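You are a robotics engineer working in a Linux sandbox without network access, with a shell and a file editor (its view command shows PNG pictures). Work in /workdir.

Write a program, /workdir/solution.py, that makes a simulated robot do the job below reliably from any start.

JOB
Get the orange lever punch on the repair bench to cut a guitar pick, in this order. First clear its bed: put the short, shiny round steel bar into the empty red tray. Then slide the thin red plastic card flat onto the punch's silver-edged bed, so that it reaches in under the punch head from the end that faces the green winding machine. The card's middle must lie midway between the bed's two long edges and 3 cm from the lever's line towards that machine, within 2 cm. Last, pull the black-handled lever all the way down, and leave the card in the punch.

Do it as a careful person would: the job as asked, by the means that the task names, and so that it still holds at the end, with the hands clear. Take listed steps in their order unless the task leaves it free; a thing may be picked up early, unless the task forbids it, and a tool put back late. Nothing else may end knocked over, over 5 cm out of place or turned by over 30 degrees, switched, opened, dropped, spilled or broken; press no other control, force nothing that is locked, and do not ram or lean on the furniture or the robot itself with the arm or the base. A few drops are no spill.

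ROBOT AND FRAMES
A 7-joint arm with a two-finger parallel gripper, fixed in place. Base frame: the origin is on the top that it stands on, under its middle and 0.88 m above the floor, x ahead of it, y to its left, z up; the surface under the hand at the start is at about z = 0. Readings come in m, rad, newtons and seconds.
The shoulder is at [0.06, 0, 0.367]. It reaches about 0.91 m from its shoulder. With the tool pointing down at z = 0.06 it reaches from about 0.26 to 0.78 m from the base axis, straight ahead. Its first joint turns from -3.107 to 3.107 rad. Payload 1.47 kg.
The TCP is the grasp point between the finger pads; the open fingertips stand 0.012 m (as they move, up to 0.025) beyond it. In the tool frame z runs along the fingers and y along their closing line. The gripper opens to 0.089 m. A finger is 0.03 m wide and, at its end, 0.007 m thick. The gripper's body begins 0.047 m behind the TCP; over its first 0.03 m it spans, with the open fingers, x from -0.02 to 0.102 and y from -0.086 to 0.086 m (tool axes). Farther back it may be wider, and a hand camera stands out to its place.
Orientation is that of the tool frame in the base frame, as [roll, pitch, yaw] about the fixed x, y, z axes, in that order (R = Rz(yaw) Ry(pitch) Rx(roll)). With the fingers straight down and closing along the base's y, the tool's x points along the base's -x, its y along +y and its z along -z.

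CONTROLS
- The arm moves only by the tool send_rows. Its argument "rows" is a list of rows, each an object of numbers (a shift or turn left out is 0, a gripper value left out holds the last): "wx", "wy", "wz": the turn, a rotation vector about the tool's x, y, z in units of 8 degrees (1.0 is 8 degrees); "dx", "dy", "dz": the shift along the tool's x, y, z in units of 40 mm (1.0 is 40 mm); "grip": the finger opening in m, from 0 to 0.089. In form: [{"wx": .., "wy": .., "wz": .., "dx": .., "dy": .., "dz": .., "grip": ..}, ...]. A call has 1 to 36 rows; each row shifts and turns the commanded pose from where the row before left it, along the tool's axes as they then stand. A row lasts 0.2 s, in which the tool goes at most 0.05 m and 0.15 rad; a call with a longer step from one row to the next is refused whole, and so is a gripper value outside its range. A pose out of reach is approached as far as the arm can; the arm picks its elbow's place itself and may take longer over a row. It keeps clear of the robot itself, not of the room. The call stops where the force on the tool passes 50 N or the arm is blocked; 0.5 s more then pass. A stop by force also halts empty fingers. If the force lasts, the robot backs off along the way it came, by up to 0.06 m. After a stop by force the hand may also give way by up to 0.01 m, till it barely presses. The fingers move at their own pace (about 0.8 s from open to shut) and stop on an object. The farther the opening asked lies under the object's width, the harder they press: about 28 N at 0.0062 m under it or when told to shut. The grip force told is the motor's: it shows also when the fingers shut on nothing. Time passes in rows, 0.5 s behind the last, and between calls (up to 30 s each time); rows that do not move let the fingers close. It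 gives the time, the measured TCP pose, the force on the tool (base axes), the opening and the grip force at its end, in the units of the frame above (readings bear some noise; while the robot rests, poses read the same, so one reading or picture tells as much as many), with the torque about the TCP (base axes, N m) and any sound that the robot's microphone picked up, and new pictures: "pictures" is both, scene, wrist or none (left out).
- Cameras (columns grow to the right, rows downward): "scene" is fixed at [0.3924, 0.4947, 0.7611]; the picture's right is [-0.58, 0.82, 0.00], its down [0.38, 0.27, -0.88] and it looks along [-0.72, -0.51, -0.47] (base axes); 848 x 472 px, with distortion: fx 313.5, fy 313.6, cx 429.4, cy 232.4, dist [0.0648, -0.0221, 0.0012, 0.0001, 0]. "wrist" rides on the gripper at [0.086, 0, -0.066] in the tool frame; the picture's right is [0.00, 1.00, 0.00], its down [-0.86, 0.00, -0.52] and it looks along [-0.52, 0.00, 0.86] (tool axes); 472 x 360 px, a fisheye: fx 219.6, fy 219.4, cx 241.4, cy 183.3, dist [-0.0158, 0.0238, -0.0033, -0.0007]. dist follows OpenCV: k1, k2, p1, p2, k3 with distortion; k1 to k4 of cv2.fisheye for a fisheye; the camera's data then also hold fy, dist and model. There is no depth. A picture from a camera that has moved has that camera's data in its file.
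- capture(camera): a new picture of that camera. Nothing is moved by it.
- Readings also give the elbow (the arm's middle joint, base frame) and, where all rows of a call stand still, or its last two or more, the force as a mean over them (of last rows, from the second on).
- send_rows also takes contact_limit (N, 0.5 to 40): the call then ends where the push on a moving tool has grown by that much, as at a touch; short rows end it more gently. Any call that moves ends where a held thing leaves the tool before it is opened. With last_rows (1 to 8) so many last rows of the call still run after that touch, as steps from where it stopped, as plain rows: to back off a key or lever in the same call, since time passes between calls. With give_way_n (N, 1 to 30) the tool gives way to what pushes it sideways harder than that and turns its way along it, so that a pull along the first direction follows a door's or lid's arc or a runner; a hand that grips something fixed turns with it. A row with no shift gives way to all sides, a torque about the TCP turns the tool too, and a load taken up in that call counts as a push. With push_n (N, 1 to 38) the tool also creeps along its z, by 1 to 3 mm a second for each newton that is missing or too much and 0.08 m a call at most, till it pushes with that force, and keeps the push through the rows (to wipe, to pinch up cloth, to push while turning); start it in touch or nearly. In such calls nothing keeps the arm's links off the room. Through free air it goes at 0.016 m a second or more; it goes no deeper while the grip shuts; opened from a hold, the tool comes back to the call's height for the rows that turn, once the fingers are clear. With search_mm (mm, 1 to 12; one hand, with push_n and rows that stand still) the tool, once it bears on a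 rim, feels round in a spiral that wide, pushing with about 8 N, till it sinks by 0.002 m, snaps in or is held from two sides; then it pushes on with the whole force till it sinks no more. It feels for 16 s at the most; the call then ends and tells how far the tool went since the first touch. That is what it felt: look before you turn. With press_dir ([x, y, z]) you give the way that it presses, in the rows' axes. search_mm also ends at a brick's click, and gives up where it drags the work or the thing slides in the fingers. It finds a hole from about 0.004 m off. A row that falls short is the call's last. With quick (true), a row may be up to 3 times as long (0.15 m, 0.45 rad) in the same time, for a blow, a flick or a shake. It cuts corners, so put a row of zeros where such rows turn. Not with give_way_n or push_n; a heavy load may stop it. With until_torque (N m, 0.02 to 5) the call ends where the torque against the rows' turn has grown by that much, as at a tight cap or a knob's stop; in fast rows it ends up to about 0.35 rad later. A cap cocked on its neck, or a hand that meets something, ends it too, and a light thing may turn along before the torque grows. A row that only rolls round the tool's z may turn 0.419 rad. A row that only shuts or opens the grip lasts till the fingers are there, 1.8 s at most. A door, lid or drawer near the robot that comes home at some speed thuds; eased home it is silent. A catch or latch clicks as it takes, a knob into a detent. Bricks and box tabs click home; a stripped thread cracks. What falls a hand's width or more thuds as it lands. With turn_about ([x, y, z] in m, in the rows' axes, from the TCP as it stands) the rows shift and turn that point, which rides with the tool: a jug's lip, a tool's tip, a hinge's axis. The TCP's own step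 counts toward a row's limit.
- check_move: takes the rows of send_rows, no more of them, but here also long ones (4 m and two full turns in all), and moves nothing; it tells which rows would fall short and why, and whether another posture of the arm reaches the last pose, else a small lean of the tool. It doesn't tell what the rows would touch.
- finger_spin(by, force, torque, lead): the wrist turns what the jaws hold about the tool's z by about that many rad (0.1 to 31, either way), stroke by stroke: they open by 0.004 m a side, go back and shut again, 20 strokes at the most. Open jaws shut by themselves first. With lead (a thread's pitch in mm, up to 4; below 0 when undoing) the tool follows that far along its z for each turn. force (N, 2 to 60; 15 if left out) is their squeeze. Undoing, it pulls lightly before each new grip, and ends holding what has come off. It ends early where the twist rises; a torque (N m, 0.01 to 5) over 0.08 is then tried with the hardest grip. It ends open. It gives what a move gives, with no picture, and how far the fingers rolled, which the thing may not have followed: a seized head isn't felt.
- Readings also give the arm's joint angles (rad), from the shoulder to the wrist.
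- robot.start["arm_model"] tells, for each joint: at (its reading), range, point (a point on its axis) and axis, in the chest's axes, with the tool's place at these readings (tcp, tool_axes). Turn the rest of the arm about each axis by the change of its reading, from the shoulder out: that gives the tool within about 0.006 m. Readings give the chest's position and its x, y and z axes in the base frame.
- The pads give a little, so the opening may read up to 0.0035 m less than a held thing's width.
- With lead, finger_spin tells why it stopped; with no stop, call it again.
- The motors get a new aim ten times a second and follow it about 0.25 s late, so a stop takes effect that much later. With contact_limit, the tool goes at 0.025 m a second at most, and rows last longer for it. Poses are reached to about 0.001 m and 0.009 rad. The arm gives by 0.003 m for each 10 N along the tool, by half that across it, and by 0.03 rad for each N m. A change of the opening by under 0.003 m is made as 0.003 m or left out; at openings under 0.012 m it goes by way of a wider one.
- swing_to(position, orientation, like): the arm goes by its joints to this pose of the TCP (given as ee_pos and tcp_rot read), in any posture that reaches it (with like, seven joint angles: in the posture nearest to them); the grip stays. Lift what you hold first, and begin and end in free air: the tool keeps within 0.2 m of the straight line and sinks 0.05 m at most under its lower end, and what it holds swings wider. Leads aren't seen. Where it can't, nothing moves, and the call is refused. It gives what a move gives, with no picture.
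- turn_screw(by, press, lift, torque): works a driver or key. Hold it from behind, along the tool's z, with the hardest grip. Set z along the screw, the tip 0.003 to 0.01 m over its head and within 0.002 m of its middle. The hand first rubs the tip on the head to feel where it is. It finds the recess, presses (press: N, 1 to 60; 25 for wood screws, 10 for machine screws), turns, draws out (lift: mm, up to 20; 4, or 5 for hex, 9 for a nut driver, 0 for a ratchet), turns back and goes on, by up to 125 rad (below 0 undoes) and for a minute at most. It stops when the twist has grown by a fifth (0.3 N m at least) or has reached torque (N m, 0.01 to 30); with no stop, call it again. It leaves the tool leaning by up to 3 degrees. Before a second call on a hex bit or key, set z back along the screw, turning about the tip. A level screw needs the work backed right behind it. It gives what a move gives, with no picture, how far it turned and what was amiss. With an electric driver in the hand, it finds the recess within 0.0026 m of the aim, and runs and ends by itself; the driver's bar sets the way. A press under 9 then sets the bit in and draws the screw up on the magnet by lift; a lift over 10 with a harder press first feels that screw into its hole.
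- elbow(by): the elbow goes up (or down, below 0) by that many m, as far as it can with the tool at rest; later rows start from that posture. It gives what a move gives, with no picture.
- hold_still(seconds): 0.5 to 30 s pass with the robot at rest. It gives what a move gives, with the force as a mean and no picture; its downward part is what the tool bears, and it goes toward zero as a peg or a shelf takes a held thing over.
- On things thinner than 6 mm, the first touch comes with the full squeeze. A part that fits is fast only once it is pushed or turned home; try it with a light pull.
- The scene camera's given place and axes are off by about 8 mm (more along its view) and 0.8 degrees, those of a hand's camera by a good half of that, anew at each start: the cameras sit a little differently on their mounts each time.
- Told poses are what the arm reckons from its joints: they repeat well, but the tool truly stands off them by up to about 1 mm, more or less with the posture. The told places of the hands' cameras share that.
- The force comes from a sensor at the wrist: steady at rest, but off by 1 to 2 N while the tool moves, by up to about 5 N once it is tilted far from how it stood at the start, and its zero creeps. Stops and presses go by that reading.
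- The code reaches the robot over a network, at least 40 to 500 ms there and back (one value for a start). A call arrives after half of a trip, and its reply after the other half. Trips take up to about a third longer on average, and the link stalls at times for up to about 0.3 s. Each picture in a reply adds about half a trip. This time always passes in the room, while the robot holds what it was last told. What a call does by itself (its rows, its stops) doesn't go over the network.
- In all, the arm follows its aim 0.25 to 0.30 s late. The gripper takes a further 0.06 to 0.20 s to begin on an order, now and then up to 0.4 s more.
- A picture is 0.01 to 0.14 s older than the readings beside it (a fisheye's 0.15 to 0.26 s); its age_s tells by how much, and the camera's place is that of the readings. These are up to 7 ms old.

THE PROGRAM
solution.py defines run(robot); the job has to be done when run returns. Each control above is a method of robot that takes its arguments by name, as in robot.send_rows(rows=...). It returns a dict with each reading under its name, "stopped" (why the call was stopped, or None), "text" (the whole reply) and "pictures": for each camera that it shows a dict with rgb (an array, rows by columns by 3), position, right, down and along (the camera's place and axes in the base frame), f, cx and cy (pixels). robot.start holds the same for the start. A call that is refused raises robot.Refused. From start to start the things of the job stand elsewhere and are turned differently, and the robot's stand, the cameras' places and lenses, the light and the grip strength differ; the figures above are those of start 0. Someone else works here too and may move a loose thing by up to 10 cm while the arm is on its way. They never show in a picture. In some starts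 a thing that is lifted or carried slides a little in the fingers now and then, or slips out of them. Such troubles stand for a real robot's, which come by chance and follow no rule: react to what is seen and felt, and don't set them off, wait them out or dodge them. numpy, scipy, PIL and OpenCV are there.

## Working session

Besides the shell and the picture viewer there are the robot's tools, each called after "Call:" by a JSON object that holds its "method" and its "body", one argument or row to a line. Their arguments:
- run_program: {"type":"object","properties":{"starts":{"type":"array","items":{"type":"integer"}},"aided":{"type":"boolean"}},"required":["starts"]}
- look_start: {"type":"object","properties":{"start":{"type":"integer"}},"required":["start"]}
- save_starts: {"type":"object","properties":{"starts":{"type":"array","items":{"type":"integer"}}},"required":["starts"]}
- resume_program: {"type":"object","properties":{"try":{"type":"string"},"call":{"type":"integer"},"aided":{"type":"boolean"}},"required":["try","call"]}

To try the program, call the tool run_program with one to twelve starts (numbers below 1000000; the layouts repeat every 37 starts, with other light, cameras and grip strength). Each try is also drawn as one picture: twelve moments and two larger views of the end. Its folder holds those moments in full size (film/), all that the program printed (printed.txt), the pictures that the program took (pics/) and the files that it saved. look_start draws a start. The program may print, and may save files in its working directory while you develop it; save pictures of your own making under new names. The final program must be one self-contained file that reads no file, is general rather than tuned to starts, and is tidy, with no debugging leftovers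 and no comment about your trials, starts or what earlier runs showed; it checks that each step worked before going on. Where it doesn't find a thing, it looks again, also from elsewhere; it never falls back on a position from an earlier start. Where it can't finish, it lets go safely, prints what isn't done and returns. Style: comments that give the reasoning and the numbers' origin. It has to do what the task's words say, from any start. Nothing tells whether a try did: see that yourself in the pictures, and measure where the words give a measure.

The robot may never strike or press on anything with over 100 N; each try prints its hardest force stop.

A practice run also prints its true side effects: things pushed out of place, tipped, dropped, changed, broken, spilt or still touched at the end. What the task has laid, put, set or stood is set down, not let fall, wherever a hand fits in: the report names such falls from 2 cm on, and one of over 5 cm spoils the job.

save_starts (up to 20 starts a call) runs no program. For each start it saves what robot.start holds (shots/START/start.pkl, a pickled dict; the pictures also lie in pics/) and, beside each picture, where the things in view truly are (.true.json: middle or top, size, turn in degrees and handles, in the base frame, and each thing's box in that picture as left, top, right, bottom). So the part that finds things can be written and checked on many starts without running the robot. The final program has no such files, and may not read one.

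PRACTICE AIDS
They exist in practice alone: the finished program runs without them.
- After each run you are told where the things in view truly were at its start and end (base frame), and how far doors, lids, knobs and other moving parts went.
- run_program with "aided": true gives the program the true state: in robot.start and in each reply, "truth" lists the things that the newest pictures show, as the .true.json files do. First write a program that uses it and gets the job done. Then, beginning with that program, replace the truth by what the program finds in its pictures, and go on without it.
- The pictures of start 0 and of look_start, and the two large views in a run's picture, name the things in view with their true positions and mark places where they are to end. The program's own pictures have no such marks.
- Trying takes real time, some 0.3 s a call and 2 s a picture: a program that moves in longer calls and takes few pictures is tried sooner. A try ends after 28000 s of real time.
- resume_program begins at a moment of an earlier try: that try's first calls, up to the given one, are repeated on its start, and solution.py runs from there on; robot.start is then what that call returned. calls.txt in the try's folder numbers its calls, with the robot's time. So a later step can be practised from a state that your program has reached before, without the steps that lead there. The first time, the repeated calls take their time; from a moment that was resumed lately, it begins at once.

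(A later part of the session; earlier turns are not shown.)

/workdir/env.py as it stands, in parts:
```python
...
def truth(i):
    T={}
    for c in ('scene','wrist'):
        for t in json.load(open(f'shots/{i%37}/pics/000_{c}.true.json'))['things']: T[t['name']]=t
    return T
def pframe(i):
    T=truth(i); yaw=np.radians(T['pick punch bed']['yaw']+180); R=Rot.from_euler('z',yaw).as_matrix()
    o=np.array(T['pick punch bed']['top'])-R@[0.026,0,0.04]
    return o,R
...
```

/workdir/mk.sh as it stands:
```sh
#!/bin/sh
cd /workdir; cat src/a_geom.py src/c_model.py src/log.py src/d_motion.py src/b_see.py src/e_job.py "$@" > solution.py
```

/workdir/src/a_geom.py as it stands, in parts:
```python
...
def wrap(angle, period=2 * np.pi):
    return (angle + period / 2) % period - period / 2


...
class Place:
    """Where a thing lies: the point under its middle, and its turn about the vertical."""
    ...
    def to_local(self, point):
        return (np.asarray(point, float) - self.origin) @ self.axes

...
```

```bash
cd /workdir && cat src/e_job.py; cat k3.py env.py
```

```text
# ---------------------------------------------------------------- the job

CAMERA = np.array([0.086, 0.0, -0.066])   # in the tool frame
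FLOORS = ("bench", "foot", "bed", "winder foot")
# 30 mm from the lever's line is asked for; the silver edge lets the card's middle come to 29 mm.
CARD_GOAL = np.array([0.026, 0.0, BLOCK[5]])


def lip_pose(lip, ahead, slope, gap):
    """One finger above the other, pointing ahead and down by slope degrees, the lower pad's front edge at lip."""
    axes = tool_axes(ahead * np.cos(np.radians(slope)) - UP * np.sin(np.radians(slope)), UP)
    return lip + axes[:, 1] * gap / 2 - axes[:, 2] * finger_reach(gap), axes, gap


class Job:
    def __init__(self, robot):
        self.robot, self.hand = robot, Hand(robot)
        self.eyes = Eyes(self.hand)
        self.bar = self.card = None   # where each was last known to be
        self.hold = None              # the tool's place and axes in the held bar's frame

    room = property(lambda self: self.hand.room)
    punch = property(lambda self: self.hand.room.punch)

    # ---- looking

    def look_from(self, tcp, camera_side, lean=0.0):
        """A picture from a place in the punch's frame, the open fingers down and out of its way."""
        axes = tool_axes(-UP, np.cross(-UP, camera_side)) @ turn([0, 1, 0], lean)
        self.hand.travel([(self.punch.to_base(tcp), self.punch.axes @ axes)])
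        self.hand.grip(0.08)
        return self.eyes.view()

    def overview(self):
        return self.look_from([0.07, 0.20, 0.28], [0, 1, 0], lean=0.25)

    def bed_view(self, end=1):
        """From the bed's end the lever does not hide it."""
        return self.look_from([0.09 * end, 0.02, 0.20], [end, 0, 0])

    def look_at(self, point, whim=0.0):
        """A picture from above a point, past whatever stands near it; whim makes for another side."""
        hand, plans = self.hand, []
        for yaw in self.punch.yaw + np.radians(np.arange(0, 360, 45)):
            axes = tool_axes(-UP, np.cross(-UP, heading(yaw)))
            for back, height in product((0.0, 0.05, 0.09), (0.16, 0.22)):
                poses = [(point + back * heading(yaw) + height * UP, axes)]
                sight = np.linspace([*CAMERA, 0], [-back, 0, height, 0.045], 10)[:-1]
                if hand.leeway(poses, hand.balls(0.08)) > 0.02:
                    hidden = max(0, -hand.leeway(poses, sight, FLOORS + ("tray", "tin")))
                    plans.append((30 * hidden + 3 * (back + height) + whim * hand.random.random(), poses))
        hand.travel(*hand.choose(plans, "look"))
        hand.grip(0.08)
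        return self.eyes.view()

    def seek(self, locate, near, name):
        """Find a thing: where it was, again from another side, then all over the bench."""
        around = [self.punch.to_base([x, y, 0]) for x, y in
                  ((0.08, 0), (-0.08, 0), (0.08, 0.2), (-0.13, 0.2), (0.15, 0.38), (0.3, 0.2), (-0.22, 0))]
        spots = [near, near] + sorted(around, key=lambda spot: np.linalg.norm(spot - near))
        for tries, spot in enumerate(spots):
            found = locate(self.look_at(spot, whim=0.6 * (tries == 1)), spot, 0.16)
            if found and np.linalg.norm((found.origin - spot)[:2]) > 0.05:   # measured best from above
                found = locate(self.look_at(found.origin), found.origin, 0.08)
            if found:
                return found
        raise Trouble(f"the {name} is nowhere to be seen")

    def survey(self):
        """Find the punch, and from three sides of it how the hand's camera truly sits."""
        hand, eyes = self.hand, self.eyes
        views = [View(self.robot.start["pictures"][name]) for name in ("scene", "wrist")]
        punch, score = find_punch(views)
        for angle in (0.0, 1.3, 2.6, 3.9):
            if score > 0.45:   # one good picture gives about 0.5
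                break
            # Near the arm's own base and high up the hand is clear of anything on the bench.
            tcp = 0.33 * unit(hand.tcp * [1, 1, 0]) + 0.53 * UP
            hand.follow([(hand.tcp + 0.03 * UP, hand.axes), (tcp, hand.axes),
                         (tcp, hand.axes @ turn(UP, -1.3 * np.sign(self.robot.start["joint angles"][6]) * bool(angle)))])
            views = [View(self.robot.capture(camera=name)["pictures"][name]) for name in ("scene", "wrist")]
            punch, score = find_punch(views)
        if score <= 0.45:
            raise Trouble("the punch is nowhere to be seen")
        hand.room = Room(punch)
        hand.grip(0.04)
        front = self.overview()
        self.room.punch = fit(punch, [(view, view.warmth, FOOT, False) for view in (views[1], front)], 0.03,
                              eyes.mount)[0]
        views = [front, self.bed_view(-1), self.bed_view(1)]
        marks = [(view, view.warmth, box, box is RIM) for view in views for box in (FOOT, RIM)]
        self.room.punch, mount, share = fit(self.punch, marks, 0.012, eyes.mount, calibrate=True)
        LOG(hand, 'punch', self.punch.origin, np.degrees(self.punch.yaw), score, share, mount)
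        if share < 0.35:   # about half of the outlines show in these pictures
            raise Trouble("the punch's outline does not fit")
        eyes.mount = mount
        eyes.balance(front)
        front, middle = View(front.picture, eyes.mount, eyes.cast, front.hidden), self.punch.to_base([0.05, 0.27, 0])
        self.room.tray = eyes.tray(front, middle, 0.33) or self.seek(eyes.tray, middle, "tray")
        self.note_card(eyes.card(front, middle, 0.33))
        self.bar = Place(*self.punch.to_base(CARD_GOAL)[:2], 0, BLOCK[5])

    def note_card(self, card):
        """The tin is hidden under the card: it is taken to be under its middle when first seen there."""
        if card and card.origin[2] == TIN[5]:
            if not self.room.tin or np.linalg.norm(card.origin - self.room.tin.origin) > 0.04:
                self.room.tin = Place(*card.origin[:2], card.yaw)
        self.card = card or self.card

    # ---- the bar

    def bar_grasp(self):
        """The best grip on the bar, across it or end to end, leaning as the lever demands."""
        hand, bar, plans = self.hand, self.bar, []
        along, across = bar.axes[:, 0], bar.axes[:, 1]
        middle, local = bar.origin + BAR[5] / 2 * UP, self.punch.to_local(bar.origin)
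        on_bed = bar.origin[2] == BLOCK[5]
        spare = BAR[5] / 2 - (0.0045 if on_bed else 0.002)   # the fingers pass over the 3 mm silver edge
        away = self.punch.axes[:, 0] * np.sign(local[0]) * max(0.0, 0.06 - abs(local[0])) * on_bed
        grips = [(across, along, 2 * BAR[3], 0.038, offset, roll)
                 for offset in (0, -0.01, 0.01, -0.02, 0.02) for roll in (0, -0.15, 0.15)]
        grips.append((along, across, 2 * BAR[1], 0.087, 0, 0))
        for (closing, pads, width, opening, offset, roll), pitch, side in product(
                grips, np.radians([0, -12, 12, -22, 22, -32, 32, -44, 44]), (-1, 1)):
            lean = turn(pads, roll) @ turn(closing, pitch)
            axes = tool_axes(lean @ -UP, side * lean @ closing)
            (x_rise, y_rise, z_rise), z = axes[2], axes[:, 2]
            # A leaning pad holds with its lower corner, as deep as the floor lets it.
            corner = np.clip(0.018 * x_rise, -0.009, 0.009)
            depth = (spare - (0.015 - abs(corner)) * abs(x_rise) - (opening / 2 + 0.007) * abs(y_rise)) / -z_rise
            tcp = middle + offset * along + corner * axes[:, 0] + (depth - finger_reach(width)) * z
            load = np.array([(*(middle + step * along - tcp) @ axes, 0.012) for step in np.linspace(-0.025, 0.025, 5)])
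            poses = [(tcp + move, axes) for move in (-0.06 * z, 0, 0.008 * UP, 0.008 * UP + away, 0.03 * UP + away)]
            leeway = min(hand.leeway(poses[:2], hand_balls(opening), FLOORS),
                         hand.leeway(poses[1:2], hand_balls(opening)) + 0.008,
                         hand.leeway(poses[2:], np.vstack([hand_balls(width), load]), FLOORS + ("tray",)))
            if leeway > 0.003:
                cost = (80 * (spare - depth) + 25 * abs(offset) + 0.4 * abs(pitch) + 4 * width
                        + 80 * max(0, 0.010 - leeway))
                hold = (tcp - middle) @ bar.axes, bar.axes.T @ axes
                plans.append((cost, poses, width, opening, load, hold))
        return hand.choose(plans, "grip the bar")

    def pick_bar(self):
        hand = self.hand
        for _ in range(4):
            poses, width, opening, load, hold = self.bar_grasp()
            hand.grip(opening)
            hand.travel(poses)
            planned, seen = self.bar, self.eyes.bar(self.eyes.view(), self.bar.origin, 0.12)
            if seen is None or seen.near(planned, 0.008, 0.15):   # none: the fingers hide it
                break
            self.bar = self.seek(self.eyes.bar, seen.origin, "bar")
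        else:
            raise Trouble("the bar does not stay put")
        if hand.follow(poses[1:2], 0.025, contact_limit=4):
            if np.linalg.norm(hand.tcp - poses[1][0]) > 0.004:
                raise Trouble("the fingers met something on the way to the bar")
            hand.shift(0.001 * UP)
        hand.grip(0)
        if abs(hand.gap - width) > 0.005:
            hand.grip(opening)
            raise Trouble("the fingers missed the bar")
        hand.load, self.hold = load, hold
        hand.follow(poses[2:], 0.06)

    def bar_rest(self):
        """The best way to set the held bar down in the tray: poses above and in it."""
        hand, tray, plans = self.hand, self.room.tray, []
        fingers = hand_balls(min(hand.gap + 0.012, 0.087))
        for yaw, roll, (x, y) in product(np.radians(np.arange(0, 360, 30)), (0, -0.35, 0.35),
                                         ((0, 0), (-0.018, 0), (0.018, 0), (0, -0.018), (0, 0.018))):
            middle = tray.to_base([x, y, TRAY_WALL + BAR[5] / 2])
            bar_axes = turn(UP, tray.yaw + yaw) @ turn([1, 0, 0], roll)
            tcp, axes = middle + bar_axes @ self.hold[0], bar_axes @ self.hold[1]
            poses = [(tcp + 0.05 * UP, axes), (tcp, axes)]
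            leeway = hand.leeway(poses, np.vstack([fingers, hand.load]), ("bench",))
            if leeway > 0.004:
                plans.append((abs(roll) + 0.5 * (1 + axes[2, 2]) + 80 * max(0, 0.016 - leeway), poses))
        return hand.choose(plans, "set the bar into the tray")[0]

    def put_bar(self):
        hand, room = self.hand, self.room
        for _ in range(4):
            poses = self.bar_rest()
            hand.travel(poses)
            planned, seen = room.tray, self.eyes.tray(self.eyes.view(), room.tray.origin, 0.19)
            room.tray = seen or self.seek(self.eyes.tray, planned.origin, "tray")
            if seen and seen.near(planned, 0.006, 0.1):
                break
        else:
            raise Trouble("the tray does not stay put")
        floor, axes = poses[1]
        hand.follow([(floor - 0.004 * UP, axes)], 0.025, contact_limit=2.5)
        if hand.tcp[2] > floor[2] + 0.022:
            raise Trouble("the bar met something above the tray")
        if hand.tcp[2] > floor[2] + 0.006:   # it has tipped in the fingers: pressing on levels it
            hand.follow([(floor, axes)], 0.015, contact_limit=10)
        self.bar = Place(*room.tray.origin[:2], 0, TRAY_WALL)
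        hand.grip(min(hand.gap + 0.012, 0.087))
        hand.load = hand.load[:0]
        hand.follow(poses[:1])

    def bar_in_tray(self):
        self.bar = self.seek(self.eyes.bar, self.bar.origin, "bar")
        if self.bar.origin[2] != TRAY_WALL:
            return False
        return inset(self.room.tray.to_local(self.bar.to_base(corners(BAR))), TRAY).min() > -0.002

    def clear_bed(self):
        if not self.hand.holding:
            if self.bar_in_tray():
                return
            self.pick_bar()
        self.put_bar()
        if not self.bar_in_tray():
            raise Trouble("the bar is not in the tray")

    # ---- the card

    def drag(self, poses):
        """From the first pose down until the fingers touch, then through the others' places with 2.5 N on them."""
        hand = self.hand
        hand.follow([(poses[0][0] + 0.008 * UP, poses[0][1])], 0.06)
        if not hand.shift(-0.016 * UP, 0.015, contact_limit=2):
            raise Trouble("the fingers found no card to touch")
        rise = (hand.tcp[2] - poses[0][0][2]) * UP
        hand.follow([hand.aim, hand.aim] + [(tcp + rise, axes) for tcp, axes, *_ in poses[1:]], 0.015,
                    push_n=2.5, press_dir=(hand.axes.T @ -UP).tolist())
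        hand.shift(0.012 * UP, 0.06)

    def card_lip(self, back, height, slope, gap=0.022):
        """A pose at the card's end that is turned from the robot, measured from its middle and the bench."""
        ahead = self.card.axes[:, 0] * np.sign(self.card.axes[:, 0] @ self.punch.axes[:, 1])
        return lip_pose(self.card.origin * [1, 1, 0] - back * ahead + height * UP, ahead, slope, gap)

    def face_card(self):
        """Bring the hand over the card's end and measure the card from there."""
        hand = self.hand
        hand.grip(0.022)
        for _ in range(4):
            planned = self.card
            hand.travel([self.card_lip(0.03, 0.08, 42), self.card_lip(0.06, 0.01, 33)])
            seen = self.eyes.card(self.eyes.view(), planned.origin, 0.15)
            self.note_card(seen or self.seek(self.eyes.card, planned.origin, "card"))
            if seen and seen.near(planned, 0.015, 0.2):
                return
            hand.grip(0.022)
        raise Trouble("the card does not stay put")

    def pick_card(self):
        """Take the card by its faces. It overhangs its tin by 10 mm only, so it is first slid out."""
        hand, lip = self.hand, self.card_lip
        self.note_card(self.seek(self.eyes.card, (self.card or self.punch).origin, "card"))
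        for _ in range(4):
            if self.card.origin[2] != TIN[5]:
                raise Trouble("the card is not on its tin")
            self.face_card()
            # With its middle 22 mm off the tin's, the card still rests safely and overhangs by 32 mm.
            ahead = unit(lip(0, 0, 0)[1][:, 2])
            miss = (self.room.tin.origin - 0.022 * ahead - self.card.origin) * [1, 1, 0]
            if abs(miss @ ahead) < 0.005:
                break
            # The lower finger's outer edge lies 5 mm under its lip; it presses over the tin.
            tcp, axes, _ = lip(-0.016, TIN[5] + 0.006, 42)
            self.drag([(tcp, axes), (tcp + miss, axes)])
            self.card = Place(*(self.card.origin + miss)[:2], self.card.yaw, TIN[5])
        else:
            raise Trouble("the card does not slide")
        # The lower finger's knuckle comes to the bench when its lip is at 7.5 mm.
        hand.follow([lip(0.06, 0.05, 33), lip(0.055, 0.016, 33)], 0.08)
        if hand.follow([lip(0.055, 0.0095, 33), lip(0.023, 0.0095, 33)], 0.025, contact_limit=6):
            raise Trouble("the finger met something on its way under the card")
        # The hand rises and levels while it shuts, so that the card is lifted and not pinched down on the tin.
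        rise, level = lip(0.021, 0.020, 27)[:2], lip(0.019, 0.030, 19)[:2]
        hand.follow([(*rise, 0), (*level, 0), (*level, 0)], 0.1)
        hand.grip(0)
        if not 0.0005 < hand.gap < 0.004:
            hand.grip(0.022)
            raise Trouble("the fingers missed the card")
        hand.load = np.array([(x, 0, z, 0.012) for x in (-0.018, 0.018) for z in (0.03, 0.055, 0.08)])
        hand.follow([lip(0.02, 0.07, 19, 0)], 0.06)

    def lay_card(self):
        """Set the card's front edge on the bed, slide it in, and lower its back on the lower finger."""
        hand, length, gap = self.hand, 2 * CARD[1], 0.014

        def lip(x, height, slope, gap):
            return lip_pose(self.punch.to_base([x, 0, height]), -self.punch.axes[:, 0], slope, gap)

        # The winder's crank lets the hand come no flatter than this.
        hand.travel([lip(0.08, 0.13, 50, 0), lip(0.07, 0.05, 58, gap)])
        hand.follow([lip(0.06, 0.10, 50, 0)], 0.06)
        hand.follow([lip(0.06, 0.07, 50, 0)], 0.012, contact_limit=1.5)
        height = (hand.tcp + hand.axes[:, 2] * finger_reach(0))[2]
        depth = length - (height - BLOCK[5]) / np.sin(np.radians(50))   # of the card between the pads
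        front = CARD_GOAL[0] - length / 2 + 0.008   # it slides on by about this as its back comes down
        LOG(hand, 'depth', depth)

        def under(tilt, slope, gap):
            tilt, down = np.radians([tilt, slope])
            return lip(front + length * np.cos(tilt) - depth * np.cos(down),
                       max(0.049, BLOCK[5] + length * np.sin(tilt) - depth * np.sin(down)), slope, gap)

        hand.follow([under(50, 50, 0)], 0.03)
        hand.grip(gap)
        hand.load = hand.load[:0]
        self.card = Place(*self.punch.to_base(CARD_GOAL)[:2], self.punch.yaw, BLOCK[5])
        hand.follow([under(40, 53, gap), under(30, 56, gap), under(16, 58, gap), lip(0.085, 0.049, 62, gap)], 0.035)
        hand.follow([lip(0.09, 0.11, 65, gap)])

    def card_miss(self):
        """Look at the bed: the card's place against its goal, as a shift in the punch's frame and a turn."""
        near = self.punch.to_base(CARD_GOAL)
        self.card = self.eyes.card(self.bed_view(), near, 0.12) or self.seek(self.eyes.card, near, "card")
        return self.punch.to_local(self.card.origin) - CARD_GOAL, wrap(self.card.yaw - self.punch.yaw, np.pi)

    def load_card(self):
        if not self.hand.holding:
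            self.pick_card()
        self.lay_card()
        LOG(self.hand, 'miss', *self.card_miss())

    # ---- the lever

    def pull_lever(self):
        """Bear down on the handle with it in the notch between the fingertips: its spring is too
        strong for the pads' friction."""
        hand, punch, gap = self.hand, self.punch, 0.012
        y0, z0, y1, z1, radius = LEVER["handle"]
        down = unit([0, z1 - z0, y0 - y1])
        seat = np.array([0, y0 + 0.6 * (y1 - y0), z0 + 0.6 * (z1 - z0)]) - (radius - 0.002 + finger_reach(gap)) * down

        def pose(angle, side, above=0.0):
            swing = turn([-1, 0, 0], angle)
            return (punch.to_base(PIVOT + swing @ (seat - above * down - PIVOT)),
                    punch.axes @ swing @ tool_axes(down, np.array([side, 0, 0])))

        def reached():
            (_, y, z), (_, rest_y, rest_z) = punch.to_local(hand.tcp) - PIVOT, seat - PIVOT
            return np.arctan2(rest_z, rest_y) - np.arctan2(z, y)

        poses, side = hand.choose([(0, [pose(0, side, 0.03), pose(STROKE / 2, side), pose(STROKE, side)], side)
                                   for side in (-1, 1)], "work the lever")
        hand.grip(gap)
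        hand.travel(poses)
        unloaded = hand.force
        hand.follow([pose(angle, side) for angle in np.linspace(0, STROKE - 0.03, 8)], 0.04)
        # The arm gives under the load, so it goes on in steps of 2 mm until the lever no longer follows.
        for angle in STROKE - 0.03 + 0.008 * np.arange(1, 16):
            before = reached()
            hand.follow([pose(angle, side)], 0.02)
            push = np.linalg.norm(hand.force - unloaded)
            LOG(hand, 'lever', np.degrees(angle), np.degrees(reached()), push)
            if push > 42 or (reached() - before < 0.004 and reached() > STROKE - 0.012):
                break
        done = reached() > STROKE - 0.02 and push > 2
        hand.follow([pose(angle, side) for angle in np.linspace(STROKE, 0, 7)] + [pose(0, side, 0.04)], 0.06)
        if not done:
            raise Trouble("the lever did not go all the way down")

    # ---- troubles

    def back_off(self):
        """After a trouble: out of whatever the fingers are in, the way that leaves most room."""
        hand = self.hand
        if not hand.holding:
            if len(hand.load):   # it has fallen, somewhere under the hand
                fallen = Place(*hand.tcp[:2], 0)
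                self.bar, self.card = (fallen, self.card) if self.hold else (self.bar, fallen)
            hand.load, self.hold = hand.load[:0], None
        if hand.room:
            ways = [0.04 * unit(up * UP - back * hand.axes[:, 2]) for up, back in ((1, 0), (1, 1), (0, 1))]
            hand.shift(max(ways, key=lambda way: hand.leeway([(hand.tcp + way / 2, hand.axes),
                                                              (hand.tcp + way, hand.axes)], hand.balls())), 0.06)


def run(robot):
    job = Job(robot)
    steps = [(job.survey, "finding the punch and the tray"), (job.clear_bed, "putting the bar into the tray"),
             (job.load_card, "sliding the card into the punch"), (job.pull_lever, "pulling the lever")]
    for number, (step, name) in enumerate(steps):
        for _ in range(5):
            try:
                step()
                break
            except (Trouble, robot.Refused) as trouble:
                print(f"{name}: {trouble}"[:150])
                LOG(job.hand, 'TROUBLE', str(trouble)[:100])
                job.back_off()
        else:
            print("Not done:", "; ".join(name for _, name in steps[number:]))
            return
    job.overview()
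    print("Done.")
exec(open('solution.py').read())
from env import st,pframe,truth
import time
class Fake:
    def __init__(s,i): s.start=st(i)
def mk(i):
    job=Job(Fake(i)); o,Rp=pframe(i); P=Place(o[0],o[1],np.arctan2(Rp[1,0],Rp[0,0])); job.hand.room=Room(P); T=truth(i)
    t=T['reject tray']; job.room.tray=Place(*t['centre'][:2],np.radians(t['yaw']))
    t=T['celluloid blank']; job.note_card(Place(*t['centre'][:2],np.radians(t['yaw']),0.021))
    t=T['steel tone bar']; job.bar=Place(*t['centre'][:2],np.radians(t['yaw']),0.04)
    q,c=job.hand.posture([(P.to_base([0.09,0.02,0.2]),P.axes@tool_axes(-UP,np.array([0,-1.,0])))]); job.hand.now=dict(job.hand.now); job.hand.now['joint angles']=q
    return job,P
if __name__=='__main__':
  for i in range(37):
    job,P=mk(i); hand=job.hand; t=time.time()
    out=f"{i:2d} bar {np.round(P.to_local(job.bar.origin)[:2],3)} {np.degrees(wrap(job.bar.yaw-P.yaw,np.pi)):4.0f}"
    try:
        poses,width,opening,load,hold=job.bar_grasp()
        out+=f" w={width} z={np.round(poses[0][1][:,2]@P.axes,2)} off={hold[0][0]:.3f} lee={hand.leeway(poses[:2],hand_balls(opening),FLOORS):.3f}"
        hand.load,job.hold=load,hold; hand.now['finger_gap']=width
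        poses=job.bar_rest()
        out+=f" | z={np.round(poses[0][1][:,2]@P.axes,2)} lee={hand.leeway(poses,hand.balls(width+0.012),('bench',)):.3f} c={hand.posture(poses)[1]:.2f}"
    except Trouble as e: out+=' '+str(e)
    print(out,f'{time.time()-t:.1f}s')
from lib0 import *
def truth(i):
    T={}
    for c in ('scene','wrist'):
        for t in json.load(open(f'shots/{i%37}/pics/000_{c}.true.json'))['things']: T[t['name']]=t
    return T
def pframe(i):
    T=truth(i); yaw=np.radians(T['pick punch bed']['yaw']+180); R=Rot.from_euler('z',yaw).as_matrix()
    o=np.array(T['pick punch bed']['top'])-R@[0.026,0,0.04]
    return o,R
BOX=dict(
 plate=(-.075,.075,-.14,.10,0,.01), block=(-.075,.075,-.05,.04,0,.04), column=(-.02,.02,-.11,-.05,0,.125),
 wbase=(.16,.36,-.05,.07,0,.01), wbody=(.26,.35,-.03,.05,0,.125), crank=(.21,.26,0,.02,.08,.15),
 wall=(-.9,1.2,-.3,-.145,0,.28), sill=(-.25,1.0,-.3,-.08,.28,.31), shelf=(-1.2,-.31,-.145,.17,.365,.39),
 bench=(-.30,1.5,-.145,.49,-.04,0), )
def wire(im,cam,b,o,R,col,sc):
    c=np.array([[x,y,z] for x in b[:2] for y in b[2:4] for z in b[4:]])
    for i in range(8):
        for j in range(i):
            if bin(i^j).count('1')==1:
                P=o+(c[i]+np.linspace(0,1,40)[:,None]*(c[j]-c[i]))@R.T
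                d=P-cam['position']; ok=d@np.array(cam['along'])/np.linalg.norm(d,axis=1)>(0.2 if cam['model']=='fisheye' else 0.52)
                uv=(project(cam,P)+0.5)*sc-0.5
                for k in range(39):
                    if ok[k] and ok[k+1]: cv2.line(im,tuple(np.round(uv[k]*8).astype(int)),tuple(np.round(uv[k+1]*8).astype(int)),col,1,cv2.LINE_AA,3)
def over(cam,i,sc=2,boxes=None):
    im=cv2.resize(cam['rgb'][:,:,::-1],None,fx=sc,fy=sc,interpolation=cv2.INTER_CUBIC); o,R=pframe(i)
    for k,b in (boxes or BOX).items(): wire(im,cam,b,o,R,(0,255,255),sc)
    return im
def st(i): return pickle.load(open(f'shots/{i}/start.pkl','rb'))
def tri(obs):
    A=np.zeros((3,3));b=np.zeros(3);L=[]
    for cam,i,uv in obs:
        o,R=pframe(i); d=R.T@rays(cam,uv)[0]; p=R.T@(np.array(cam['position'])-o); M=np.eye(3)-np.outer(d,d); A+=M;b+=M@p;L.append((M,p))
    x=np.linalg.solve(A,b); return np.round(x,4),[round(np.linalg.norm(M@(x-p)),4) for M,p in L]
if __name__=='__main__':
    T=[over(st(i)['pictures']['scene'],i,1.1) for i in (4,11,5,1)]
    cv2.imwrite('v/a.png',np.vstack([np.hstack(T[:2]),np.hstack(T[2:])]))
    d='runs/004_start4/pics/'
    T=[over(loadpic(d+f'{n}_wrist.png'),4,2) for n in ('006','015','004','001')]
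    cv2.imwrite('v/b.png',np.vstack([np.hstack(T[:2]),np.hstack(T[2:])]))
```

```bash
cd /workdir && ./mk.sh && time python k3.py; ls runs/010_start3/pics; cat sheet.py lib0.py
```

```text
 0 bar [0.033 0.015]   53 w=0.022 z=[-0.42 -0.35 -0.84] off=0.027 lee=0.013 | z=[-0.04 -0.54 -0.84] lee=0.006 c=2.41 2.9s
 1 bar [ 0.046 -0.021]   80 w=0.022 z=[-0.23 -0.67 -0.71] off=0.033 lee=0.003 | z=[-0.66 -0.25 -0.71] lee=0.004 c=0.69 1.9s
 2 bar [0.038 0.005]   86 w=0.07 z=[-0.37  0.03 -0.93] off=0.000 lee=0.004 | z=[-0.23 -0.3  -0.93] lee=0.006 c=0.21 2.1s
 3 bar [ 0.034 -0.011]  -50 no room to grip the bar 1.3s
 4 bar [0.033 0.004]  -14 w=0.022 z=[-0.04 -0.14 -0.99] off=0.020 lee=0.004 | z=[ 0.15 -0.02 -0.99] lee=0.013 c=0.22 2.5s
 5 bar [ 0.032 -0.006]  -14 w=0.022 z=[-0.36  0.09 -0.93] off=0.022 lee=0.011 | z=[-0.4   0.29 -0.87] lee=0.006 c=0.21 2.5s
 6 bar [ 0.038 -0.018]  -60 no room to grip the bar 1.2s
 7 bar [0.058 0.001]   87 w=0.07 z=[ 0.  0. -1.] off=0.000 lee=0.006 | z=[ 0.  0. -1.] lee=0.009 c=0.70 2.1s
 8 bar [0.045 0.   ]  -90 w=0.07 z=[-0.21 -0.   -0.98] off=-0.000 lee=0.008 no room to set the bar into the tray 1.3s
 9 bar [ 0.036 -0.015]   65 no room to grip the bar 1.2s
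10 bar [0.045 0.   ]  -90 w=0.07 z=[-0.21 -0.   -0.98] off=-0.000 lee=0.008 | z=[-0.2  -0.04 -0.98] lee=0.009 c=0.57 1.7s
11 bar [0.034 0.012]  -36 w=0.022 z=[-0.38  0.11 -0.92] off=-0.024 lee=0.006 | z=[-0.41 -0.06 -0.91] lee=0.006 c=0.09 1.8s
12 bar [0.045 0.   ]  -90 w=0.07 z=[-0.21 -0.   -0.98] off=-0.000 lee=0.008 | z=[ 0.01 -0.21 -0.98] lee=0.009 c=1.75 2.3s
13 bar [0.039 0.007]   50 w=0.022 z=[-0.45 -0.53 -0.72] off=0.020 lee=0.012 | z=[-0.64 -0.26 -0.72] lee=0.010 c=0.18 2.7s
14 bar [0.045 0.   ]  -90 w=0.07 z=[-0.21 -0.   -0.98] off=-0.000 lee=0.008 no room to set the bar into the tray 1.5s
15 bar [ 0.046 -0.   ]  -90 w=0.07 z=[-0.21  0.   -0.98] off=0.000 lee=0.009 | z=[-0.19  0.09 -0.98] lee=0.009 c=0.51 1.6s
16 bar [0.045 0.   ]  -90 w=0.07 z=[-0.21 -0.   -0.98] off=-0.000 lee=0.008 | z=[-0.04  0.2  -0.98] lee=0.009 c=0.28 1.8s
17 bar [0.045 0.   ]  -90 w=0.07 z=[-0.21 -0.   -0.98] off=-0.000 lee=0.008 | z=[-0.53  0.02 -0.85] lee=0.008 c=0.17 2.1s
18 bar [0.045 0.   ]  -90 w=0.07 z=[-0.21 -0.   -0.98] off=-0.000 lee=0.008 | z=[ 0.14  0.   -0.99] lee=0.005 c=2.36 1.8s
19 bar [ 0.039 -0.018]  -57 no room to grip the bar 1.4s
20 bar [ 0.042 -0.017]   63 no room to grip the bar 1.3s
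21 bar [ 0.033 -0.02 ]  -54 no room to grip the bar 1.2s
22 bar [ 0.044 -0.021]  -14 w=0.022 z=[ 0.  0. -1.] off=0.020 lee=0.007 | z=[ 0.  0. -1.] lee=0.009 c=0.83 2.3s
23 bar [0.047 0.013]  -82 w=0.07 z=[-0.21 -0.03 -0.98] off=-0.000 lee=0.017 | z=[ 0.06 -0.2  -0.98] lee=0.009 c=1.44 1.6s
24 bar [0.045 0.   ]  -90 w=0.07 z=[-0.21 -0.   -0.98] off=-0.000 lee=0.008 no room to set the bar into the tray 1.5s
25 bar [ 0.05  -0.021]   65 w=0.022 z=[-0.34 -0.43 -0.84] off=0.027 lee=0.010 | z=[-0.51  0.19 -0.84] lee=0.010 c=0.19 2.5s
26 bar [0.045 0.   ]  -90 w=0.07 z=[-0.21 -0.   -0.98] off=-0.000 lee=0.008 | z=[-0.4  -0.35 -0.85] lee=0.008 c=0.20 2.0s
27 bar [0.045 0.   ]  -90 w=0.07 z=[-0.21 -0.   -0.98] off=-0.000 lee=0.008 | z=[-0.07 -0.53 -0.85] lee=0.006 c=1.05 1.8s
28 bar [0.045 0.   ]  -90 w=0.07 z=[-0.21 -0.   -0.98] off=-0.000 lee=0.008 no room to set the bar into the tray 1.8s
29 bar [0.036 0.007]   66 w=0.022 z=[-0.28 -0.63 -0.72] off=0.030 lee=0.006 | z=[-0.61  0.34 -0.72] lee=0.005 c=0.79 2.5s
30 bar [ 0.039 -0.022]   17 w=0.022 z=[ 0.  0. -1.] off=0.020 lee=0.010 | z=[ 0.  0. -1.] lee=0.017 c=0.87 2.0s
31 bar [0.045 0.   ]  -90 w=0.07 z=[-0.21 -0.   -0.98] off=-0.000 lee=0.008 no room to set the bar into the tray 1.8s
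32 bar [0.045 0.   ]  -90 w=0.07 z=[-0.21 -0.   -0.98] off=-0.000 lee=0.008 | z=[-0.21 -0.02 -0.98] lee=0.009 c=0.18 2.1s
33 bar [ 0.047 -0.019]  -52 w=0.07 z=[-0.55 -0.43 -0.72] off=0.000 lee=0.003 | z=[-0.69  0.04 -0.72] lee=0.007 c=0.20 2.1s
34 bar [ 0.045 -0.001]  -90 w=0.07 z=[-0.21  0.   -0.98] off=0.000 lee=0.008 | z=[ 0.28 -0.45 -0.85] lee=0.008 c=2.23 1.7s
35 bar [0.047 0.008]    3 w=0.022 z=[ 0.  0. -1.] off=0.000 lee=0.007 no room to set the bar into the tray 1.7s
36 bar [0.044 0.015]   62 w=0.022 z=[-0.36 -0.41 -0.84] off=-0.017 lee=0.011 | z=[-0.54 -0.05 -0.84] lee=0.010 c=0.11 3.2s
000_scene.json
000_scene.png
000_wrist.json
000_wrist.png
006_wrist.json
006_wrist.png
011_wrist.json
011_wrist.png
015_wrist.json
015_wrist.png
021_wrist.json
021_wrist.png
import sys,cv2,glob,numpy as np
# sheet.py out scale cols files...
out,sc,cols=sys.argv[1],float(sys.argv[2]),int(sys.argv[3])
T=[]
for f in sys.argv[4:]:
    im=cv2.imread(f); im=cv2.resize(im,None,fx=sc,fy=sc,interpolation=cv2.INTER_CUBIC if sc>1 else cv2.INTER_AREA)
    cv2.putText(im,'/'.join(f.split('/')[-3::2])[:-4],(4,16),0,0.5,(0,255,255),1); T.append(im)
h=max(t.shape[0] for t in T); w=max(t.shape[1] for t in T)
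T=[cv2.copyMakeBorder(t,0,h-t.shape[0],0,w-t.shape[1],0) for t in T]
while len(T)%cols: T.append(T[0]*0)
cv2.imwrite(out,np.vstack([np.hstack(T[k:k+cols]) for k in range(0,len(T),cols)]))
import numpy as np, cv2, pickle, json
from scipy.spatial.transform import Rotation as Rot
def rpy(r): return Rot.from_euler('xyz', r).as_matrix()
def unit(v): v=np.asarray(v,float); return v/np.linalg.norm(v)
def frame(z, y):
    z=unit(z); y=np.asarray(y,float); y=unit(y-z*(y@z)); return np.column_stack([np.cross(y,z),y,z])
def pose(r): return np.array(r['ee_pos']), rpy(r['tcp_rot'])
def rows_to(p0,R0,p1,R1,step=0.04,turn=0.12,grip=None):
    w=Rot.from_matrix(R0.T@R1).as_rotvec()
    n=max(1,int(np.ceil(max(np.linalg.norm(p1-p0)/step,np.linalg.norm(w)/turn))))
    rows=[];R=R0
    for i in range(n):
        d=R.T@(p1-p0)/n/0.04; ww=w/n/np.radians(8)
        r=dict(dx=d[0],dy=d[1],dz=d[2],wx=ww[0],wy=ww[1],wz=ww[2])
        r={k:float(v) for k,v in r.items()}
        if grip is not None: r['grip']=float(grip)
        rows.append(r); R=R@Rot.from_rotvec(w/n).as_matrix()
    return rows
class A:
    def __init__(s,robot): s.r=robot; s.last=robot.start
    def go(s,p,R,step=0.04,turn=0.12,grip=None,**k):
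        rows=rows_to(*pose(s.last),np.array(p,float),R,step,turn,grip)
        for i in range(0,len(rows),36):
            s.last=s.r.send_rows(rows=rows[i:i+36],**k)
            if s.last['stopped']: print('STOP',s.last['stopped']); break
        q,Q=pose(s.last)
        print('go err',np.round(q-p,4),round(Rot.from_matrix(Q.T@R).magnitude(),4),s.last['joint angles'],s.last['ft_force'],s.last['finger_gap'])
        return s.last
def project(cam,P):
    P=np.atleast_2d(P)-np.array(cam['position'])
    c=np.stack([P@np.array(cam[k]) for k in('right','down','along')],-1)
    d=cam['dist']
    if cam['model']=='fisheye':
        r=np.hypot(c[...,0],c[...,1])+1e-12; t=np.arctan2(r,c[...,2])
        td=t*(1+d[0]*t**2+d[1]*t**4+d[2]*t**6+d[3]*t**8)
        x,y=c[...,0]/r*td,c[...,1]/r*td
    else:
        a,b=c[...,0]/c[...,2],c[...,1]/c[...,2]; r2=a*a+b*b
        k=1+d[0]*r2+d[1]*r2**2+d[4]*r2**3
        x=a*k+2*d[2]*a*b+d[3]*(r2+2*a*a); y=b*k+d[2]*(r2+2*b*b)+2*d[3]*a*b
    return np.stack([cam['f']*x+cam['cx'],cam['fy']*y+cam['cy']],-1)
def rays(cam,uv):
    uv=np.atleast_2d(np.asarray(uv,float)); d=cam['dist']
    x=(uv[:,0]-cam['cx'])/cam['f']; y=(uv[:,1]-cam['cy'])/cam['fy']
    if cam['model']=='fisheye':
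        td=np.hypot(x,y)+1e-12; t=td.copy()
        for _ in range(10): t=td/(1+d[0]*t**2+d[1]*t**4+d[2]*t**6+d[3]*t**8)
        c=np.stack([x/td*np.sin(t),y/td*np.sin(t),np.cos(t)],-1)
    else:
        q=cv2.undistortPoints(np.stack([x,y],-1)[:,None],np.eye(3),np.array(d,float))[:,0]
        c=np.c_[q,np.ones(len(q))]; c/=np.linalg.norm(c,axis=1)[:,None]
    return c@np.array([cam['right'],cam['down'],cam['along']])
def onplane(cam,uv,z):
    r=rays(cam,uv); o=np.array(cam['position']); return o+r*((z-o[2])/r[:,2])[:,None]
def loadpic(path):
    c=json.load(open(path[:-4]+'.json')); c['rgb']=cv2.imread(path)[:,:,::-1].copy(); return c
def ortho(cam,z,x0,x1,y0,y1,res):
    X,Y=np.meshgrid(np.arange(x0,x1,res),np.arange(y1,y0,-res))
    uv=project(cam,np.stack([X,Y,np.full_like(X,z)],-1).reshape(-1,3)).reshape(*X.shape,2).astype(np.float32)
    return cv2.remap(cam['rgb'],uv[...,0],uv[...,1],cv2.INTER_CUBIC)
real	1m13.346s
user	1m9.829s
sys	0m0.338s
```

View /workdir/start0/pics/000_scene.png

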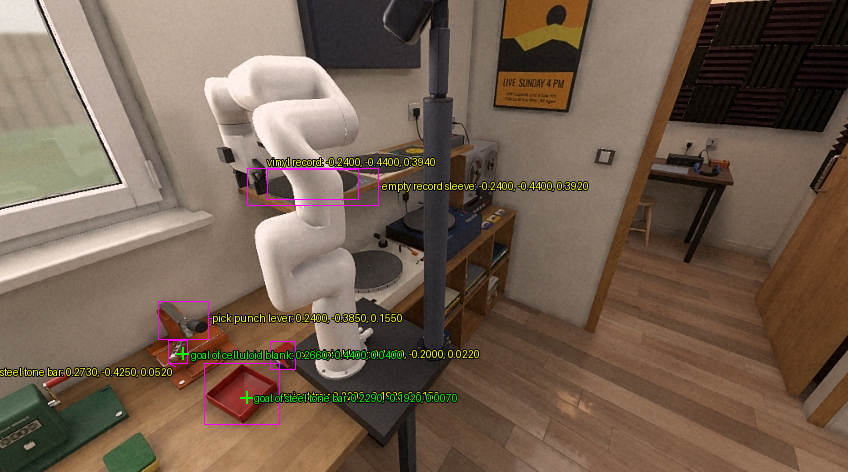

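```bash
cd /workdir && python sheet.py v/a.png 1.5 2 runs/010_start3/pics/006_wrist.png runs/010_start3/pics/011_wrist.png runs/010_start3/pics/015_wrist.png runs/010_start20/pics/*5_wrist.png; ls runs/010_start20/pics runs/00*/pics | head -120 | tr '\n' ' '
```

```text
runs/002_start1/pics: 000_scene.json 000_scene.png 000_wrist.json 000_wrist.png  runs/004_start4/pics: 000_scene.json 000_scene.png 000_wrist.json 000_wrist.png 001_scene.json 001_scene.png 001_wrist.json 001_wrist.png 002_wrist.json 002_wrist.png 003_wrist.json 003_wrist.png 004_wrist.json 004_wrist.png 006_scene.json 006_scene.png 006_wrist.json 006_wrist.png 008_wrist.json 008_wrist.png 009_wrist.json 009_wrist.png 011_scene.json 011_scene.png 011_wrist.json 011_wrist.png 012_scene.json 012_scene.png 012_wrist.json 012_wrist.png 013_scene.json 013_scene.png 013_wrist.json 013_wrist.png 014_scene.json 014_scene.png 014_wrist.json 014_wrist.png 015_scene.json 015_scene.png 015_wrist.json 015_wrist.png  runs/005_start4/pics: 000_scene.json 000_scene.png 000_wrist.json 000_wrist.png 006_scene.json 006_scene.png 006_wrist.json 006_wrist.png 008_scene.json 008_scene.png 008_wrist.json 008_wrist.png 011_scene.json 011_scene.png 011_wrist.json 011_wrist.png 013_scene.json 013_scene.png 013_wrist.json 013_wrist.png 019_scene.json 019_scene.png 019_wrist.json 019_wrist.png 022_scene.json 022_scene.png 022_wrist.json 022_wrist.png  runs/006_start4/pics: 000_scene.json 000_scene.png 000_wrist.json 000_wrist.png 005_scene.json 005_scene.png 005_wrist.json 005_wrist.png 007_scene.json 007_scene.png 007_wrist.json 007_wrist.png 010_scene.json 010_scene.png 010_wrist.json 010_wrist.png 012_scene.json 012_scene.png 012_wrist.json 012_wrist.png 017_scene.json 017_scene.png 017_wrist.json 017_wrist.png 020_scene.json 020_scene.png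 020_wrist.json 020_wrist.png 028_scene.json 028_scene.png 028_wrist.json 028_wrist.png 034_scene.json 034_scene.png 034_wrist.json 034_wrist.png 036_scene.json 036_scene.png 036_wrist.json [ WARN:0@0.071] global loadsave.cpp:275 findDecoder imread_('runs/010_start20/pics/*5_wrist.png'): can't open/read file: check file path/integrity
Traceback (most recent call last):
  File "/workdir/sheet.py", line 6, in <module>
    im=cv2.imread(f); im=cv2.resize(im,None,fx=sc,fy=sc,interpolation=cv2.INTER_CUBIC if sc>1 else cv2.INTER_AREA)
                         ~~~~~~~~~~^^^^^^^^^^^^^^^^^^^^^^^^^^^^^^^^^^^^^^^^^^^^^^^^^^^^^^^^^^^^^^^^^^^^^^^^^^^^^^^
cv2.error: OpenCV(4.12.0) /io/opencv/modules/imgproc/src/resize.cpp:4208: error: (-215:Assertion failed) !ssize.empty() in function 'resize'
```

View /workdir/v/a.png

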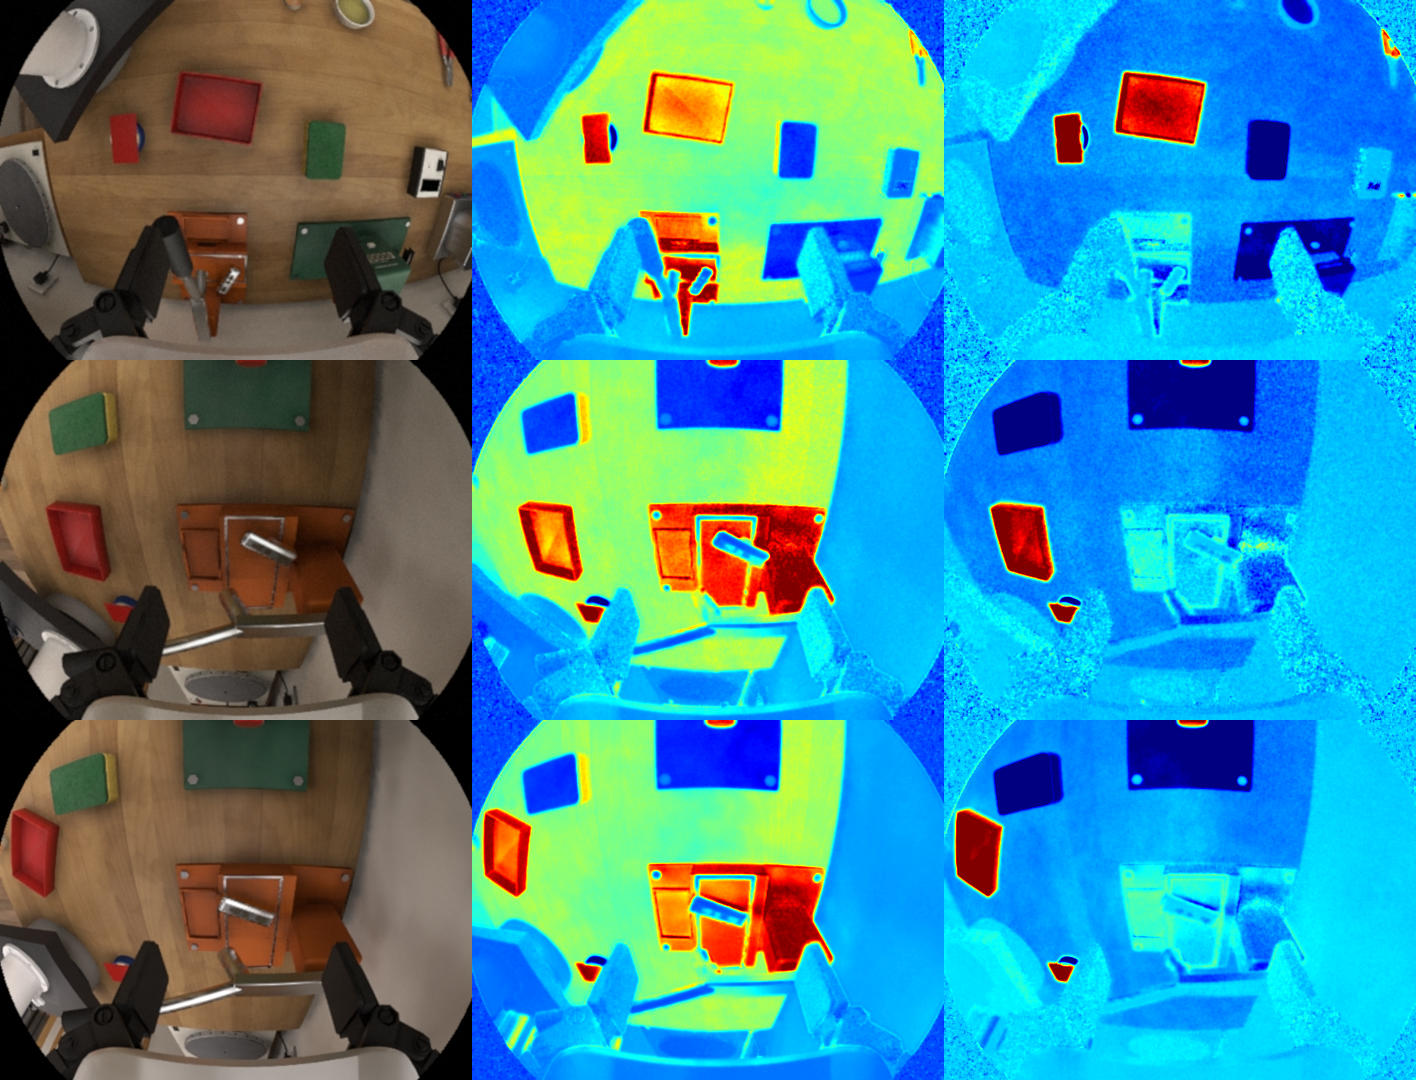

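```bash
cd /workdir && cat > k4.py <<'E'
from k3 import *
T=truth(3); print(T['steel tone bar']); print(T['reject tray']); print(T['celluloid blank'])
for i in range(37):
    o,Rp=pframe(i); P=Place(o[0],o[1],np.arctan2(Rp[1,0],Rp[0,0])); T=truth(i)
    b,t=T['steel tone bar'],T['reject tray']
    print(i,'base',np.round(P.to_local([0,0,0])[:2],2),round(np.degrees(wrap(-P.yaw))),'bar',np.round(P.to_local(b['centre']),3),round(np.degrees(wrap(np.radians(b['yaw'])-P.yaw,np.pi))),'tray',np.round(P.to_local(t['centre'])[:2],3),round(np.degrees(wrap(np.radians(t['yaw'])-P.yaw,np.pi))))
E
python k4.py; python sheet.py v/a.png 1.5 2 runs/010_start3/pics/006_wrist.png runs/010_start3/pics/011_wrist.png runs/010_start3/pics/015_wrist.png runs/010_start3/pics/021_wrist.png
```

```text
{'name': 'steel tone bar', 'centre': [0.513, -0.125, 0.052], 'size': [0.07, 0.022, 0.02], 'yaw': -5.0, 'tilt': 3, 'foot_top_z': [0.04, 0.064], 'box': [160, 162, 168, 185]}
{'name': 'reject tray', 'centre': [0.339, 0.11, 0.015], 'size': [0.13, 0.1, 0.03], 'yaw': -19.0, 'tilt': 0, 'foot_top_z': [0.0, 0.03], 'box': [219, 83, 271, 139]}
{'name': 'celluloid blank', 'centre': [0.212, -0.071, 0.022], 'size': [0.086, 0.055, 0.001], 'yaw': -45.0, 'tilt': 0, 'foot_top_z': [0.021, 0.022], 'box': [155, 47, 193, 88]}
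0 base [-0.24  0.44] 0 bar [0.033 0.015 0.052] 53 tray [-0.011  0.248] -81
1 base [-0.24  0.44] 0 bar [ 0.046 -0.021  0.052] 80 tray [-0.026  0.241] 0
2 base [-0.19  0.44] 0 bar [0.038 0.005 0.052] 86 tray [0.073 0.186] -7
3 base [-0.24  0.44] -45 bar [ 0.034 -0.011  0.052] -50 tray [0.078 0.278] -64
4 base [-0.24  0.44] 0 bar [0.033 0.004 0.05 ] -14 tray [0.184 0.362] 82
5 base [-0.14  0.44] 0 bar [ 0.032 -0.006  0.05 ] -14 tray [0.057 0.282] -16
6 base [-0.19  0.44] 0 bar [ 0.038 -0.018  0.052] -60 tray [0.065 0.224] 84
7 base [-0.24  0.44] 0 bar [0.058 0.001 0.053] 87 tray [0.034 0.283] -9
8 base [-0.24  0.44] 0 bar [0.045 0.    0.053] -90 tray [0.012 0.182] 87
9 base [-0.24  0.44] 0 bar [ 0.036 -0.015  0.052] 65 tray [0.197 0.37 ] -2
10 base [-0.24  0.44] 0 bar [0.045 0.    0.053] -90 tray [0.059 0.188] -80
11 base [-0.24  0.44] -90 bar [0.034 0.012 0.052] -36 tray [0.016 0.162] 5
12 base [-0.14  0.44] 0 bar [0.045 0.    0.053] -90 tray [0.155 0.345] 3
13 base [-0.24  0.44] 0 bar [0.039 0.007 0.052] 50 tray [0.027 0.248] 22
14 base [-0.24  0.44] 0 bar [0.045 0.    0.053] -90 tray [0.02 0.2 ] 37
15 base [-0.24  0.44] -45 bar [ 0.046 -0.     0.053] -90 tray [0.038 0.247] 63
16 base [-0.24  0.44] 0 bar [0.045 0.    0.053] -90 tray [0.076 0.249] 10
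17 base [-0.19  0.44] 0 bar [0.045 0.    0.053] -90 tray [0.052 0.256] 88
18 base [-0.24  0.44] 0 bar [0.045 0.    0.053] -90 tray [-0.034  0.213] -90
19 base [-0.24  0.44] 0 bar [ 0.039 -0.018  0.052] -57 tray [0.062 0.193] 50
20 base [-0.24  0.44] -45 bar [ 0.042 -0.017  0.052] 63 tray [0.023 0.284] -9
21 base [-0.19  0.44] 0 bar [ 0.033 -0.02   0.052] -54 tray [0.014 0.273] 87
22 base [-0.24  0.44] -45 bar [ 0.044 -0.021  0.052] -14 tray [0.09  0.348] -89
23 base [-0.24  0.44] 0 bar [0.047 0.013 0.052] -82 tray [-0.017  0.241] 17
24 base [-0.24  0.44] 0 bar [0.045 0.    0.053] -90 tray [0.016 0.177] -20
25 base [-0.24  0.44] 0 bar [ 0.05  -0.021  0.053] 65 tray [0.213 0.346] -7
26 base [-0.24  0.44] 0 bar [0.045 0.    0.053] -90 tray [0.03 0.22] -49
27 base [-0.24  0.44] 0 bar [0.045 0.    0.053] -90 tray [0.006 0.218] -8
28 base [-0.24  0.44] 0 bar [0.045 0.    0.053] -90 tray [-0.007  0.189] 61
29 base [-0.14  0.44] 0 bar [0.036 0.007 0.052] 66 tray [0.118 0.368] -29
30 base [-0.24  0.44] -45 bar [ 0.039 -0.022  0.053] 17 tray [0.086 0.313] 0
31 base [-0.24  0.44] 0 bar [0.045 0.    0.053] -90 tray [-0.002  0.191] -34
32 base [-0.24  0.44] 0 bar [0.045 0.    0.053] -90 tray [0.242 0.36 ] -85
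33 base [-0.24  0.44] -45 bar [ 0.047 -0.019  0.052] -52 tray [0.042 0.337] 87
34 base [-0.24  0.44] -45 bar [ 0.045 -0.001  0.053] -90 tray [-0.004  0.21 ] 32
35 base [-0.14  0.44] 0 bar [0.047 0.008 0.052] 3 tray [0.001 0.202] 72
36 base [-0.24  0.44] 0 bar [0.044 0.015 0.052] 62 tray [0.057 0.187] -11
```

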